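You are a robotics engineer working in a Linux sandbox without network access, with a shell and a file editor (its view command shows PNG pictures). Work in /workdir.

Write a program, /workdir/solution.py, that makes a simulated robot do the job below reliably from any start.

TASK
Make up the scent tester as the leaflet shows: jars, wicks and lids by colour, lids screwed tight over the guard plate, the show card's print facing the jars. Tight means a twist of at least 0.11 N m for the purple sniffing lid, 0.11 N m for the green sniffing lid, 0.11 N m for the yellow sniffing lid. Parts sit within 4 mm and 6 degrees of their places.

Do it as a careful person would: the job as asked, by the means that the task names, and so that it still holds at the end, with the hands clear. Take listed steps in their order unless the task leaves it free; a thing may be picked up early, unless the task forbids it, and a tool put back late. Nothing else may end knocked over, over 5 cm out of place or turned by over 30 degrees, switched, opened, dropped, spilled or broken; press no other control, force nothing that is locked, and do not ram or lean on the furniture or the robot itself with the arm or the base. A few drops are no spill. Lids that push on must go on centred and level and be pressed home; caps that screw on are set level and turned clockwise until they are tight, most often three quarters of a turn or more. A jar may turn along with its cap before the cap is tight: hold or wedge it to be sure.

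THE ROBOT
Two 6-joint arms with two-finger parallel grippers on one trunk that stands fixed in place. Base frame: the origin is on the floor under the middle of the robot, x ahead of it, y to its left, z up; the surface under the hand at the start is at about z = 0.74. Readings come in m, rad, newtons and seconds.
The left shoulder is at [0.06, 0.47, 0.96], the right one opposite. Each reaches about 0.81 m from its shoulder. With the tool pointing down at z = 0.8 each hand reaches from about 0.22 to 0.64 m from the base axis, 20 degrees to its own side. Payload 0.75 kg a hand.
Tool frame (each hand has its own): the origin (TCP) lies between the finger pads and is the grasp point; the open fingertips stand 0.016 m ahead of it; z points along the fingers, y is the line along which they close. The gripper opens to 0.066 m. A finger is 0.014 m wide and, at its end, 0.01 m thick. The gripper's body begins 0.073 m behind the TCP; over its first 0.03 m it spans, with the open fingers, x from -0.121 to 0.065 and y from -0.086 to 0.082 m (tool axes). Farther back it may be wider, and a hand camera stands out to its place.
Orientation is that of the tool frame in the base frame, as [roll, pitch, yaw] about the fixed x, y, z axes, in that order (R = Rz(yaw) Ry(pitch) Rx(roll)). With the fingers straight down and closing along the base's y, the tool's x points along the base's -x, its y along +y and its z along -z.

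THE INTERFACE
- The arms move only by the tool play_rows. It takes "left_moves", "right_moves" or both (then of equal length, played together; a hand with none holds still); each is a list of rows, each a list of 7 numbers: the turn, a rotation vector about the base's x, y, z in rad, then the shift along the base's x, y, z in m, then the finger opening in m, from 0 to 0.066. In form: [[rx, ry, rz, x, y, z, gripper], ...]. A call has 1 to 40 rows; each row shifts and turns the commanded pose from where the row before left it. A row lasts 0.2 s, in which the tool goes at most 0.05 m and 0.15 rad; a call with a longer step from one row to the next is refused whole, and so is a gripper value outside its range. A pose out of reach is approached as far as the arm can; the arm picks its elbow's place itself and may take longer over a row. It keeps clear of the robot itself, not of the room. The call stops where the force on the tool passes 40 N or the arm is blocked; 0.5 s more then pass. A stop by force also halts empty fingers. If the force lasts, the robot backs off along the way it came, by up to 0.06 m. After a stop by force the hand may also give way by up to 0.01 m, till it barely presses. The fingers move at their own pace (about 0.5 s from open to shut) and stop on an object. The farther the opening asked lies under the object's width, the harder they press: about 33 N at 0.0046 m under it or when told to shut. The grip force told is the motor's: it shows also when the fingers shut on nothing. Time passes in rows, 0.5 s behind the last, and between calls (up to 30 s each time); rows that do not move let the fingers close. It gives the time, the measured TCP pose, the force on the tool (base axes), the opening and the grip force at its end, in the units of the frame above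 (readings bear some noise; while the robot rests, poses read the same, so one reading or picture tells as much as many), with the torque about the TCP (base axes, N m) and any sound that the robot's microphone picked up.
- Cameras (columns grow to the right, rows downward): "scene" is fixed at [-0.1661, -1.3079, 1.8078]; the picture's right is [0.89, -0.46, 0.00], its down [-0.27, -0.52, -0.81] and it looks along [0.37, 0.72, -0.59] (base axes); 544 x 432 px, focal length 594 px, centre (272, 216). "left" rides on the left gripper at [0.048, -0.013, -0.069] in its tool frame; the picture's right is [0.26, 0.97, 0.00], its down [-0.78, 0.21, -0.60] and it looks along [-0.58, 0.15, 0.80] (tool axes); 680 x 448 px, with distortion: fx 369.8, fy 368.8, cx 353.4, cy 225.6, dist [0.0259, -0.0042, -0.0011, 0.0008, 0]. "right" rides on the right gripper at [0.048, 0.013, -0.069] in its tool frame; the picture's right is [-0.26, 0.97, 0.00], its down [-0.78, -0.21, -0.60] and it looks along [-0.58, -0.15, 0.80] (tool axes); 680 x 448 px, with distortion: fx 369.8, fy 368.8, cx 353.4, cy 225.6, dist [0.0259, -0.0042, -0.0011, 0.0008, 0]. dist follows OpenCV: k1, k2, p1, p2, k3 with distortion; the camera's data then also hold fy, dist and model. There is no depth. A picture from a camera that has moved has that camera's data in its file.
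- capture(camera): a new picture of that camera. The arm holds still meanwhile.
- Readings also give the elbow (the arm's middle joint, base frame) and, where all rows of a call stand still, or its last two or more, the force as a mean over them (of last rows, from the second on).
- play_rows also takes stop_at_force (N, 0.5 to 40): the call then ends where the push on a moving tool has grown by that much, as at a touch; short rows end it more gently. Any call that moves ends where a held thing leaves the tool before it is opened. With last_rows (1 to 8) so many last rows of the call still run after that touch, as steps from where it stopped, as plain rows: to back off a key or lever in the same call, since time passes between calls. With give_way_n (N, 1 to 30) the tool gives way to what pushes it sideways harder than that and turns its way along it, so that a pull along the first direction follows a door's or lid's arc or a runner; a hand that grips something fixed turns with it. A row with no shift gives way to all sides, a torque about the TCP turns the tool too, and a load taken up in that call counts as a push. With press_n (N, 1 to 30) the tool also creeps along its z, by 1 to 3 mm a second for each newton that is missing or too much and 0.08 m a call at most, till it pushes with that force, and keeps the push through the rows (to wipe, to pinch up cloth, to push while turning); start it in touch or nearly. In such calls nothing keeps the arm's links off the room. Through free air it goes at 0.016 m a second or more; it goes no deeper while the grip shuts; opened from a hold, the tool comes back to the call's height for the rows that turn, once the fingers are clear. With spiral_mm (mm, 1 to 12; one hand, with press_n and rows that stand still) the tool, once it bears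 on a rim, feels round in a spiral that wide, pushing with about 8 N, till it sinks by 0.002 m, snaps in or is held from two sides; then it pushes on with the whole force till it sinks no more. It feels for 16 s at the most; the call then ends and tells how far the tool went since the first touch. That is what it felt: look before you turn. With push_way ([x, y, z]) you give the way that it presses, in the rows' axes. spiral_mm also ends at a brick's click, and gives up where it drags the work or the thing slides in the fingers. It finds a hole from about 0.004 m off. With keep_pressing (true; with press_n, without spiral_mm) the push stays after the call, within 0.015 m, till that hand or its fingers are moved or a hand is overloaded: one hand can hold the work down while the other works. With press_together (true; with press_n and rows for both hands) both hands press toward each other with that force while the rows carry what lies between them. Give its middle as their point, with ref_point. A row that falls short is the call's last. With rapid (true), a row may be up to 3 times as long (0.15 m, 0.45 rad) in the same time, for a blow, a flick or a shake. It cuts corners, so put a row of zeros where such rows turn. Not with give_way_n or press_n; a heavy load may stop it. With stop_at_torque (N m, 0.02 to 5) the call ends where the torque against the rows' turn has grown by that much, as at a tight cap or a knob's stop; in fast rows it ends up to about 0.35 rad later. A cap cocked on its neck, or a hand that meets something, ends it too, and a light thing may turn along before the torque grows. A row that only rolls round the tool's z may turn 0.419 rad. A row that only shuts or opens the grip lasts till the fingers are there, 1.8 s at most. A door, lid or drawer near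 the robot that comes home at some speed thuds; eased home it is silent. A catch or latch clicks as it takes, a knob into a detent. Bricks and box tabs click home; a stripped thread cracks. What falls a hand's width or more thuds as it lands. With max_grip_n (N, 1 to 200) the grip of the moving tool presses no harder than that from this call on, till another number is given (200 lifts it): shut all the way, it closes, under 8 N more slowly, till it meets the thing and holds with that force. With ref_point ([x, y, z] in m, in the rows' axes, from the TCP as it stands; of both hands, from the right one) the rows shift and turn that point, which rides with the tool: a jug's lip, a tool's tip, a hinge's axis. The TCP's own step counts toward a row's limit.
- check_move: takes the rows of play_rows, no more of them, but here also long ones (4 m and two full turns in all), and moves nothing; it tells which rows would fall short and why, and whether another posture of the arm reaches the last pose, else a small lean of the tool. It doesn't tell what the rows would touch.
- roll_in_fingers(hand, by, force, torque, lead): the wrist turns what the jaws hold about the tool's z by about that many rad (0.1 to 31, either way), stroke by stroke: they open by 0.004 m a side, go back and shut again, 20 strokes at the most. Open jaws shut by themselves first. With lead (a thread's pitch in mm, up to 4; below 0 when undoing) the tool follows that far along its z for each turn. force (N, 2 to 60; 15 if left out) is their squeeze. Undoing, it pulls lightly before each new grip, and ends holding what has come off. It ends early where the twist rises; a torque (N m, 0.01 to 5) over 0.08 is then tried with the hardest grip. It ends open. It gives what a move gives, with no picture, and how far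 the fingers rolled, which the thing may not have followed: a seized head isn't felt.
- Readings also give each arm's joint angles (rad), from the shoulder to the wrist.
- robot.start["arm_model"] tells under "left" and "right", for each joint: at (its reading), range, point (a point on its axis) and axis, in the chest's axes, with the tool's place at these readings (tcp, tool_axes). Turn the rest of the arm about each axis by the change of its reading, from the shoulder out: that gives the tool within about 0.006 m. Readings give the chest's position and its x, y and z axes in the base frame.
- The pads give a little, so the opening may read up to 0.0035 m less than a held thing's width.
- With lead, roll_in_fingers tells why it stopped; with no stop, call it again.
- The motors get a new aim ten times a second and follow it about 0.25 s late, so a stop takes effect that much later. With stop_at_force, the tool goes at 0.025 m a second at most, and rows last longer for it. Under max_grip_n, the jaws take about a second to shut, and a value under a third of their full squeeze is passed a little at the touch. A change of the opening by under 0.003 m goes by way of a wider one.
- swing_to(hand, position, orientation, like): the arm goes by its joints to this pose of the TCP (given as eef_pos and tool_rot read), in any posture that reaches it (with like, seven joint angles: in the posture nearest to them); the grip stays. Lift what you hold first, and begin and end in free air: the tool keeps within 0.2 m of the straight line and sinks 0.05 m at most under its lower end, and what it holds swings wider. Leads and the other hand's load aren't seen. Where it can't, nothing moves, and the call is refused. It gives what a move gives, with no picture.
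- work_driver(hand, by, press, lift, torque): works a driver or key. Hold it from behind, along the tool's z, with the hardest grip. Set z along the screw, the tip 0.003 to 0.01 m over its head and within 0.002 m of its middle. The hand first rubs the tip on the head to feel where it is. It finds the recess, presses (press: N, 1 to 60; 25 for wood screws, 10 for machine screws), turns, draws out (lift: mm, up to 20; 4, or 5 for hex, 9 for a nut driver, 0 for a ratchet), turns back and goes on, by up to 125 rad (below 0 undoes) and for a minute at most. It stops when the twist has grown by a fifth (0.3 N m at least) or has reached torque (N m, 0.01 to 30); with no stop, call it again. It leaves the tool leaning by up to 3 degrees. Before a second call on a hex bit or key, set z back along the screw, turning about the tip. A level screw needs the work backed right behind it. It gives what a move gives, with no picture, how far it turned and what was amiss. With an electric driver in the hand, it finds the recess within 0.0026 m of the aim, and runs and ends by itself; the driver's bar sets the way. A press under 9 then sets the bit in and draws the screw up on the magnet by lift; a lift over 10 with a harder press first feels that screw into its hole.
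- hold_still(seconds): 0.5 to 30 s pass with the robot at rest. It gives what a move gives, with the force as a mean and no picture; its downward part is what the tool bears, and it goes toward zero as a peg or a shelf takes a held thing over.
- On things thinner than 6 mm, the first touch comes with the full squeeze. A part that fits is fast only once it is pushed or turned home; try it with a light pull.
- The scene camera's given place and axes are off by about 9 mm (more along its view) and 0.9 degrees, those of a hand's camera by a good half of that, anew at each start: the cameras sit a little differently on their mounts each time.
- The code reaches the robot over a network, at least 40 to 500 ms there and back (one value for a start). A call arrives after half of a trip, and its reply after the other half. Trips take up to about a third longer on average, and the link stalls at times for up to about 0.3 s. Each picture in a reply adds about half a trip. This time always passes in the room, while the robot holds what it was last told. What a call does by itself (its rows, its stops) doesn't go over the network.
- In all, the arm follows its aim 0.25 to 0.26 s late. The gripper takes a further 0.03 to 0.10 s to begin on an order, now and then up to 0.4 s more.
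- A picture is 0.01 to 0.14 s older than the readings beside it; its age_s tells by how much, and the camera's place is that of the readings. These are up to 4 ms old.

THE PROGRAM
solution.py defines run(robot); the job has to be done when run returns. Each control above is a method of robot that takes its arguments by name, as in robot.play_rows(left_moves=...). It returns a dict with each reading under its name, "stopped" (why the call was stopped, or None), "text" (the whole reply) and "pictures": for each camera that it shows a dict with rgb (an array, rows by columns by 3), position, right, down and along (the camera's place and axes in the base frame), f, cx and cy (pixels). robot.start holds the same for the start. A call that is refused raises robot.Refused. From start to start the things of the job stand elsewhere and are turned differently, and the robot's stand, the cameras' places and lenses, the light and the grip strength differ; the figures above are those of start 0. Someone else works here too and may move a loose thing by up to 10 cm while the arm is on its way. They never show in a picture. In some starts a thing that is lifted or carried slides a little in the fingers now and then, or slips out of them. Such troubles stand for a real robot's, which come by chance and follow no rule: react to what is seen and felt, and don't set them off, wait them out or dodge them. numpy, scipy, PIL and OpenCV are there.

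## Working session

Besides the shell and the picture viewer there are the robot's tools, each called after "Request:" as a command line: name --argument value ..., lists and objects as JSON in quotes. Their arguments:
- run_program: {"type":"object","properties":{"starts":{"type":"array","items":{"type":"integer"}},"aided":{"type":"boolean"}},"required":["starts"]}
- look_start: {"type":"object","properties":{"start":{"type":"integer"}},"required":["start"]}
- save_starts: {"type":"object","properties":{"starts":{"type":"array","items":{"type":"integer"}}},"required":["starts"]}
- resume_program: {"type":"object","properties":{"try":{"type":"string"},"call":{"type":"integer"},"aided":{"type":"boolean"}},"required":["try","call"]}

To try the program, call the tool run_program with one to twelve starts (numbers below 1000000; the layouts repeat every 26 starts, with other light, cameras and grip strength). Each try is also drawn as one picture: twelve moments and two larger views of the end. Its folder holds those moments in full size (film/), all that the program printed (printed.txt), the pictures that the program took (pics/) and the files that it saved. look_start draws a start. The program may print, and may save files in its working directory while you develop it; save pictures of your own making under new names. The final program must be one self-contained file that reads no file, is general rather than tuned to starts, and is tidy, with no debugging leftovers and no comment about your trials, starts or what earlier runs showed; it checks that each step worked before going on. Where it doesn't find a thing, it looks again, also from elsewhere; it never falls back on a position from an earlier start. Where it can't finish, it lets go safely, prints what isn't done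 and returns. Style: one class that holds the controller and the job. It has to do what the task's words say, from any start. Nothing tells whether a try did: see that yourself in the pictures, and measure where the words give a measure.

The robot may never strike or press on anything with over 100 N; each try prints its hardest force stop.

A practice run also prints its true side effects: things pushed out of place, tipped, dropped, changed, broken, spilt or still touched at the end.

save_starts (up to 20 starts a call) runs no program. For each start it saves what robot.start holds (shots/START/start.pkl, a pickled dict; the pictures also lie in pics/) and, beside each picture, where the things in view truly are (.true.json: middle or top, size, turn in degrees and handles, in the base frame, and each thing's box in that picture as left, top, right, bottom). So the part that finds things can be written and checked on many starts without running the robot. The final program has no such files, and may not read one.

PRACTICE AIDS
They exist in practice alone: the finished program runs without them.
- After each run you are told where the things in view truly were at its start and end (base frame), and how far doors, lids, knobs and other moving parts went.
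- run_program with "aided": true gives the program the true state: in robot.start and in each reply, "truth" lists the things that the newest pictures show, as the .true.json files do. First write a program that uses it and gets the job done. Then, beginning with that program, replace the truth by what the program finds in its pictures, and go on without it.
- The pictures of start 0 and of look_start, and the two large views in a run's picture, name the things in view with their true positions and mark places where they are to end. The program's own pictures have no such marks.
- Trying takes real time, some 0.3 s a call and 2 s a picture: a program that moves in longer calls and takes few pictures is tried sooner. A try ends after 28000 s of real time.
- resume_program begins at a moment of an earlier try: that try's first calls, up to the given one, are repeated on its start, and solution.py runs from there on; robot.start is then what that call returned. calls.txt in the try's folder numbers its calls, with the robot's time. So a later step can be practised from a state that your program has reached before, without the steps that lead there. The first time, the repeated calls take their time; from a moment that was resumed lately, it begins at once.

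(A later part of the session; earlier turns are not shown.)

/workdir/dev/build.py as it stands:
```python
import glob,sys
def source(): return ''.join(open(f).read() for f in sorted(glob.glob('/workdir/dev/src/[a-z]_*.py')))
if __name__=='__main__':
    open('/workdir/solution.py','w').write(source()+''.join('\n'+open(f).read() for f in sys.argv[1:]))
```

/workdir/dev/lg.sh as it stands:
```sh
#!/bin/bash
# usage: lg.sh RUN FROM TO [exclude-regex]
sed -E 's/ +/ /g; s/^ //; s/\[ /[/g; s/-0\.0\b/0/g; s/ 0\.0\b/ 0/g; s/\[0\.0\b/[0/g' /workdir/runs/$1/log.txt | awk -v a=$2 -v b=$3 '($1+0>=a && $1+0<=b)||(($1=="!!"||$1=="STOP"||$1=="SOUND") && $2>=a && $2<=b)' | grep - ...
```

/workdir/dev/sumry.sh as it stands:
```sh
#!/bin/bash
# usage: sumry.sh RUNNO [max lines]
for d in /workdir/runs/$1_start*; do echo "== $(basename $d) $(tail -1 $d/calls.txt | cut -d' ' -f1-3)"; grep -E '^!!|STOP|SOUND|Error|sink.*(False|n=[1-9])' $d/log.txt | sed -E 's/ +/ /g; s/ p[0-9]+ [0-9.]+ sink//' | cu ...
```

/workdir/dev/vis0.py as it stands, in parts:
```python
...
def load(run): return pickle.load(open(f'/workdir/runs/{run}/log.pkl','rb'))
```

Request:
run_program --starts '[0,5,4,8,21,22]' --aided true

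```text
start 0: the program ran to its end; ended at 1257 s after 564 calls; force stops 0; side effects: none; picture: runs/021_start0/film.png
truly, at the start (base frame, m): tester base middle [0.45, -0.097, 0.754], turned -103.0 degrees; purple scent jar middle [0.62, 0.035, 0.77], turned 151.0 degrees; purple scent wick middle [0.658, 0.201, 0.762], turned -153.0 degrees; green scent jar middle [0.417, 0.098, 0.77], turned 68.0 degrees; green scent wick middle [0.693, 0.093, 0.762], turned -21.0 degrees; yellow scent jar middle [0.499, 0.128, 0.77], turned 97.0 degrees; yellow scent wick middle [0.486, 0.188, 0.762], turned 163.0 degrees; guard plate middle [0.623, -0.122, 0.747], turned -72.0 degrees; teal show card middle [0.625, -0.375, 0.801], turned -106.0 degrees; purple sniffing lid middle [0.481, -0.365, 0.748], turned 87.0 degrees; green sniffing lid middle [0.472, -0.256, 0.748], turned 76.0 degrees; yellow sniffing lid middle [0.366, -0.322, 0.748], turned 116.0 degrees; small left-foot grey bear slipper middle [0.387, 0.361, 0.773], turned -88.0 degrees; purple size ticket middle [0.541, 0.355, 0.767], turned -90.0 degrees; grey size ticket middle [0.577, 0.355, 0.767], turned -90.0 degrees; small right-foot purple rabbit slipper middle [0.387, 0.458, 0.768], turned 85.0 degrees
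truly, at the end (base frame, m): tester base middle [0.45, -0.097, 0.754], turned -103.0 degrees; green scent jar middle [0.44, -0.095, 0.782], turned 76.0 degrees; yellow scent jar middle [0.426, -0.16, 0.782], turned 76.0 degrees; guard plate middle [0.44, -0.096, 0.792], turned -102.0 degrees; teal show card middle [0.507, -0.109, 0.807], turned -103.0 degrees; purple sniffing lid middle [0.454, -0.031, 0.809], turned 140.0 degrees; green sniffing lid middle [0.44, -0.095, 0.809], turned 108.0 degrees; yellow sniffing lid middle [0.426, -0.16, 0.809], turned 108.0 degrees; small right-foot purple rabbit slipper middle [0.387, 0.458, 0.768], turned 85.0 degrees; small left-foot grey bear slipper middle [0.387, 0.361, 0.773], turned -88.0 degrees; purple size ticket middle [0.541, 0.355, 0.767], turned -90.0 degrees; long carton tray middle [0.387, 0.7, 0.753], turned -90.0 degrees; grey size ticket middle [0.577, 0.355, 0.767], turned -90.0 degrees; deep shelf board middle [0.397, -0.738, 0.753], turned -90.0 degrees; ticket holder middle [0.595, 0.355, 0.75], turned -90.0 degrees
The scent tester is made up.
564 calls 124 pics cpu 82

start 5: the program ran to its end; ended at 1044 s after 543 calls; force stops 0; side effects: none; picture: runs/021_start5/film.png
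truly, at the start (base frame, m): tester base middle [0.501, -0.092, 0.754], turned 178.0 degrees; purple scent jar middle [0.673, 0.085, 0.77], turned 76.0 degrees; purple scent wick middle [0.576, 0.174, 0.762], turned 62.0 degrees; green scent jar middle [0.452, 0.105, 0.77], turned -156.0 degrees; green scent wick middle [0.673, 0.159, 0.762], turned 64.0 degrees; yellow scent jar middle [0.546, 0.081, 0.77], turned -143.0 degrees; yellow scent wick middle [0.48, 0.167, 0.762], turned 37.0 degrees; guard plate middle [0.679, -0.161, 0.747], turned -102.0 degrees; teal show card middle [0.687, -0.373, 0.801], turned -88.0 degrees; purple sniffing lid middle [0.526, -0.365, 0.748], turned -124.0 degrees; green sniffing lid middle [0.553, -0.254, 0.748], turned -75.0 degrees; yellow sniffing lid middle [0.469, -0.291, 0.748], turned 78.0 degrees; small left-foot grey bear slipper middle [0.487, 0.361, 0.773], turned -88.0 degrees; card holder middle [0.688, -0.373, 0.752], turned -88.0 degrees; small right-foot purple rabbit slipper middle [0.488, 0.458, 0.768], turned 85.0 degrees
truly, at the end (base frame, m): tester base middle [0.5, -0.093, 0.754], turned 178.0 degrees; purple scent jar middle [0.567, -0.085, 0.782], turned -2.0 degrees; green scent jar middle [0.501, -0.083, 0.782], turned 178.0 degrees; green scent wick middle [0.502, -0.084, 0.788], turned 45.0 degrees; yellow scent jar middle [0.435, -0.081, 0.782], turned 178.0 degrees; yellow scent wick middle [0.435, -0.081, 0.788], turned 56.0 degrees; guard plate middle [0.501, -0.083, 0.792], turned 178.0 degrees; teal show card middle [0.687, -0.373, 0.801], turned -88.0 degrees; purple sniffing lid middle [0.567, -0.085, 0.815], turned -45.0 degrees; green sniffing lid middle [0.553, -0.254, 0.748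], turned -75.0 degrees; yellow sniffing lid middle [0.469, -0.291, 0.748], turned 78.0 degrees; small right-foot purple rabbit slipper middle [0.488, 0.458, 0.768], turned 85.0 degrees; small left-foot grey bear slipper middle [0.487, 0.361, 0.773], turned -88.0 degrees
Hitch: the green wick won't go into its place.
Hitch: the base isn't where it was.
Hitch: the base isn't where it was.
Hitch: the base isn't where it was.
Hitch: the base isn't where it was.
Hitch: the base isn't where it was.
Hitch: the base isn't where it was.
Hitch: the base isn't where it was.
Hitch: the base isn't where it was.
Hitch: the base isn't where it was.
Hitch: the base isn't where it was.
Not done: purple lid, green lid, yellow lid, card.
543 calls 171 pics cpu 144

start 4: the program ran to its end; ended at 1212 s after 649 calls; force stops 0; side effects: scent card is still touched; picture: runs/021_start4/film.png
truly, at the start (base frame, m): tester base middle [0.448, -0.035, 0.754], turned 85.0 degrees; purple scent jar middle [0.659, 0.216, 0.77], turned 54.0 degrees; purple scent wick middle [0.591, 0.175, 0.762], turned -137.0 degrees; green scent jar middle [0.373, 0.125, 0.77], turned 0.0 degrees; green scent wick middle [0.501, 0.243, 0.762], turned 113.0 degrees; yellow scent jar middle [0.666, 0.12, 0.77], turned -14.0 degrees; yellow scent wick middle [0.336, 0.189, 0.762], turned -122.0 degrees; guard plate middle [0.59, -0.008, 0.747], turned -86.0 degrees; teal show card middle [0.659, -0.226, 0.801], turned -89.0 degrees; purple sniffing lid middle [0.368, -0.308, 0.748], turned 87.0 degrees; green sniffing lid middle [0.367, -0.196, 0.748], turned 128.0 degrees; yellow sniffing lid middle [0.525, -0.238, 0.748], turned -63.0 degrees; small left-foot grey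 bear slipper middle [0.387, 0.461, 0.773], turned -88.0 degrees; card holder middle [0.66, -0.226, 0.752], turned -89.0 degrees; purple size ticket middle [0.541, 0.455, 0.767], turned -90.0 degrees; ticket holder middle [0.595, 0.455, 0.75], turned -90.0 degrees
truly, at the end (base frame, m): tester base middle [0.445, -0.033, 0.754], turned 83.0 degrees; purple scent jar middle [0.447, -0.099, 0.782], turned -7.0 degrees; green scent jar middle [0.455, -0.034, 0.782], turned -97.0 degrees; guard plate middle [0.454, -0.034, 0.792], turned -97.0 degrees; teal show card middle [0.367, 0.057, 0.904], turned 180.0 degrees; purple sniffing lid middle [0.447, -0.099, 0.809], turned -125.0 degrees; green sniffing lid middle [0.455, -0.034, 0.809], turned 147.0 degrees; yellow sniffing lid middle [0.463, 0.031, 0.809], turned 23.0 degrees; tester leaflet middle [0.819, -0.02, 0.873], turned -90.0 degrees; card holder middle [0.667, -0.225, 0.752], turned -89.0 degrees
Hitch: the plate isn't where it was.
Hitch: the purple lid doesn't sit right.
Hitch: it found no way there; nothing moved.
Hitch: it found no way there; nothing moved.
Hitch: it found no way there; nothing moved.
Hitch: it found no way there; nothing moved.
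Hitch: it found no way there; nothing moved.
Hitch: it found no way there; nothing moved.
Hitch: it found no way there; nothing moved.
Hitch: it found no way there; nothing moved.
Hitch: it found no way there; nothing moved.
Hitch: it found no way there; nothing moved.
Hitch: it found no way there; nothing moved.
Hitch: it found no way there; nothing moved.
Hitch: it found no way there; nothing moved.
Hitch: it found no way there; nothing moved.
Hitch: it found no way there; nothing moved.
Hitch: it found no way there; nothing moved.
Not done: card.
649 calls 123 pics cpu 84

start 8: the program ran to its end; ended at 1149 s after 582 calls; force stops 0; side effects: none; picture: runs/021_start8/film.png
truly, at the start (base frame, m): tester base middle [0.465, -0.058, 0.754], turned -72.0 degrees; purple scent jar middle [0.667, 0.096, 0.77], turned -46.0 degrees; purple scent wick middle [0.659, 0.157, 0.762], turned 37.0 degrees; green scent jar middle [0.437, 0.14, 0.77], turned -36.0 degrees; green scent wick middle [0.568, 0.209, 0.762], turned -90.0 degrees; yellow scent jar middle [0.551, 0.137, 0.77], turned -74.0 degrees; yellow scent wick middle [0.43, 0.256, 0.762], turned 84.0 degrees; guard plate middle [0.654, -0.056, 0.747], turned 74.0 degrees; teal show card middle [0.638, -0.276, 0.801], turned -79.0 degrees; purple sniffing lid middle [0.539, -0.339, 0.748], turned -72.0 degrees; green sniffing lid middle [0.51, -0.251, 0.748], turned -175.0 degrees; yellow sniffing lid middle [0.441, -0.295, 0.748], turned 105.0 degrees; long carton tray middle [0.437, 0.75, 0.753], turned -90.0 degrees; small right-foot purple rabbit slipper middle [0.438, 0.508, 0.768], turned 85.0 degrees; small left-foot grey bear slipper middle [0.437, 0.411, 0.773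], turned -88.0 degrees
truly, at the end (base frame, m): tester base middle [0.464, -0.057, 0.754], turned -72.0 degrees; purple scent jar middle [0.434, 0.003, 0.782], turned -73.0 degrees; yellow scent jar middle [0.475, -0.123, 0.782], turned -74.0 degrees; guard plate middle [0.454, -0.061, 0.792], turned 108.0 degrees; teal show card middle [0.52, -0.039, 0.807], turned -72.0 degrees; purple sniffing lid middle [0.434, 0.003, 0.809], turned 13.0 degrees; green sniffing lid middle [0.454, -0.06, 0.809], turned -139.0 degrees; yellow sniffing lid middle [0.475, -0.123, 0.809], turned 134.0 degrees; small left-foot grey bear slipper middle [0.437, 0.411, 0.773], turned -88.0 degrees; small right-foot purple rabbit slipper middle [0.438, 0.508, 0.768], turned 85.0 degrees; purple size ticket middle [0.591, 0.405, 0.767], turned -90.0 degrees; deep shelf board middle [0.446, -0.688, 0.753], turned -90.0 degrees
The scent tester is made up.
582 calls 125 pics cpu 76

start 21: the program ran to its end; ended at 1226 s after 687 calls; force stops 0; side effects: none; picture: runs/021_start21/film.png
truly, at the start (base frame, m): tester base middle [0.479, 0.005, 0.754], turned -94.0 degrees; purple scent jar middle [0.592, 0.163, 0.77], turned -160.0 degrees; purple scent wick middle [0.508, 0.185, 0.762], turned 90.0 degrees; green scent jar middle [0.352, 0.063, 0.77], turned 149.0 degrees; green scent wick middle [0.651, 0.185, 0.762], turned 18.0 degrees; yellow scent jar middle [0.45, 0.184, 0.77], turned -121.0 degrees; yellow scent wick middle [0.45, 0.262, 0.762], turned 37.0 degrees; guard plate middle [0.614, -0.041, 0.747], turned -86.0 degrees; teal show card middle [0.591, -0.279, 0.801], turned -91.0 degrees; purple sniffing lid middle [0.456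, -0.304, 0.748], turned 177.0 degrees; green sniffing lid middle [0.53, -0.141, 0.748], turned 94.0 degrees; yellow sniffing lid middle [0.444, -0.149, 0.748], turned -148.0 degrees; card holder middle [0.592, -0.279, 0.752], turned -91.0 degrees; small left-foot grey bear slipper middle [0.387, 0.461, 0.773], turned -88.0 degrees
truly, at the end (base frame, m): tester base middle [0.48, 0.005, 0.754], turned -94.0 degrees; purple scent jar middle [0.474, 0.072, 0.782], turned -93.0 degrees; green scent jar middle [0.471, 0.006, 0.782], turned 86.0 degrees; yellow scent jar middle [0.466, -0.06, 0.782], turned 85.0 degrees; guard plate middle [0.47, 0.007, 0.792], turned -94.0 degrees; teal show card middle [0.54, 0.002, 0.807], turned -94.0 degrees; purple sniffing lid middle [0.474, 0.072, 0.809], turned -63.0 degrees; green sniffing lid middle [0.471, 0.006, 0.809], turned 120.0 degrees; yellow sniffing lid middle [0.466, -0.06, 0.809], turned -121.0 degrees; small left-foot grey bear slipper middle [0.387, 0.461, 0.773], turned -88.0 degrees; small right-foot purple rabbit slipper middle [0.388, 0.558, 0.768], turned 85.0 degrees; deep shelf board middle [0.396, -0.638, 0.753], turned -90.0 degrees; purple size ticket middle [0.541, 0.455, 0.767], turned -90.0 degrees; grey size ticket middle [0.577, 0.455, 0.767], turned -90.0 degrees; ticket holder middle [0.595, 0.455, 0.75], turned -90.0 degrees; shallow shelf board middle [0.531, -0.638, 0.753], turned -90.0 degrees
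Hitch: the green jar isn't where it was.
Hitch: the card isn't where it was.
Hitch: the card isn't where it was.
Hitch: the card isn't where it was.
Hitch: the card isn't where it was.
Hitch: the card isn't where it was.
Hitch: the card has moved.
Hitch: the card doesn't sit right.
The scent tester is made up.
687 calls 152 pics cpu 87

start 22: the program ran to its end; ended at 970 s after 527 calls; force stops 0; side effects: none; picture: runs/021_start22/film.png
truly, at the start (base frame, m): tester base middle [0.449, -0.147, 0.754], turned -5.0 degrees; purple scent jar middle [0.625, 0.083, 0.77], turned -9.0 degrees; purple scent wick middle [0.482, 0.172, 0.762], turned 57.0 degrees; green scent jar middle [0.391, 0.036, 0.77], turned 98.0 degrees; green scent wick middle [0.653, 0.138, 0.762], turned -49.0 degrees; yellow scent jar middle [0.469, -0.009, 0.77], turned -27.0 degrees; yellow scent wick middle [0.404, 0.11, 0.762], turned 60.0 degrees; guard plate middle [0.627, -0.069, 0.747], turned -82.0 degrees; teal show card middle [0.53, -0.394, 0.801], turned -111.0 degrees; purple sniffing lid middle [0.364, -0.439, 0.748], turned -15.0 degrees; green sniffing lid middle [0.429, -0.278, 0.748], turned -166.0 degrees; yellow sniffing lid middle [0.356, -0.293, 0.748], turned 85.0 degrees; card holder middle [0.531, -0.394, 0.752], turned -111.0 degrees; small left-foot grey bear slipper middle [0.387, 0.361, 0.773], turned -88.0 degrees; tester leaflet middle [0.79, -0.205, 0.873], turned -88.0 degrees; purple size ticket middle [0.541, 0.355, 0.767], turned -90.0 degrees
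truly, at the end (base frame, m): tester base middle [0.449, -0.147, 0.754], turned -5.0 degrees; purple scent jar middle [0.382, -0.151, 0.782], turned -95.0 degrees; green scent jar middle [0.448, -0.157, 0.782], turned -6.0 degrees; guard plate middle [0.447, -0.156, 0.792], turned 175.0 degrees; teal show card middle [0.454, -0.087, 0.807], turned -5.0 degrees; purple sniffing lid middle [0.382, -0.151, 0.809], turned 10.0 degrees; green sniffing lid middle [0.448, -0.157, 0.809], turned -148.0 degrees; yellow sniffing lid middle [0.513, -0.163, 0.809], turned 100.0 degrees; small right-foot purple rabbit slipper middle [0.388, 0.458, 0.768], turned 85.0 degrees; small left-foot grey bear slipper middle [0.387, 0.361, 0.773], turned -88.0 degrees; card holder middle [0.529, -0.393, 0.752], turned -111.0 degrees; purple size ticket middle [0.541, 0.355, 0.767], turned -90.0 degrees; long carton tray middle [0.387, 0.7, 0.753], turned -90.0 degrees; grey size ticket middle [0.577, 0.355, 0.767], turned -90.0 degrees; deep shelf board middle [0.396, -0.738, 0.753], turned -90.0 degrees; ticket holder middle [0.595, 0.355, 0.75], turned -90.0 degrees
Hitch: the base isn't where it was.
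The scent tester is made up.
527 calls 118 pics cpu 69
```

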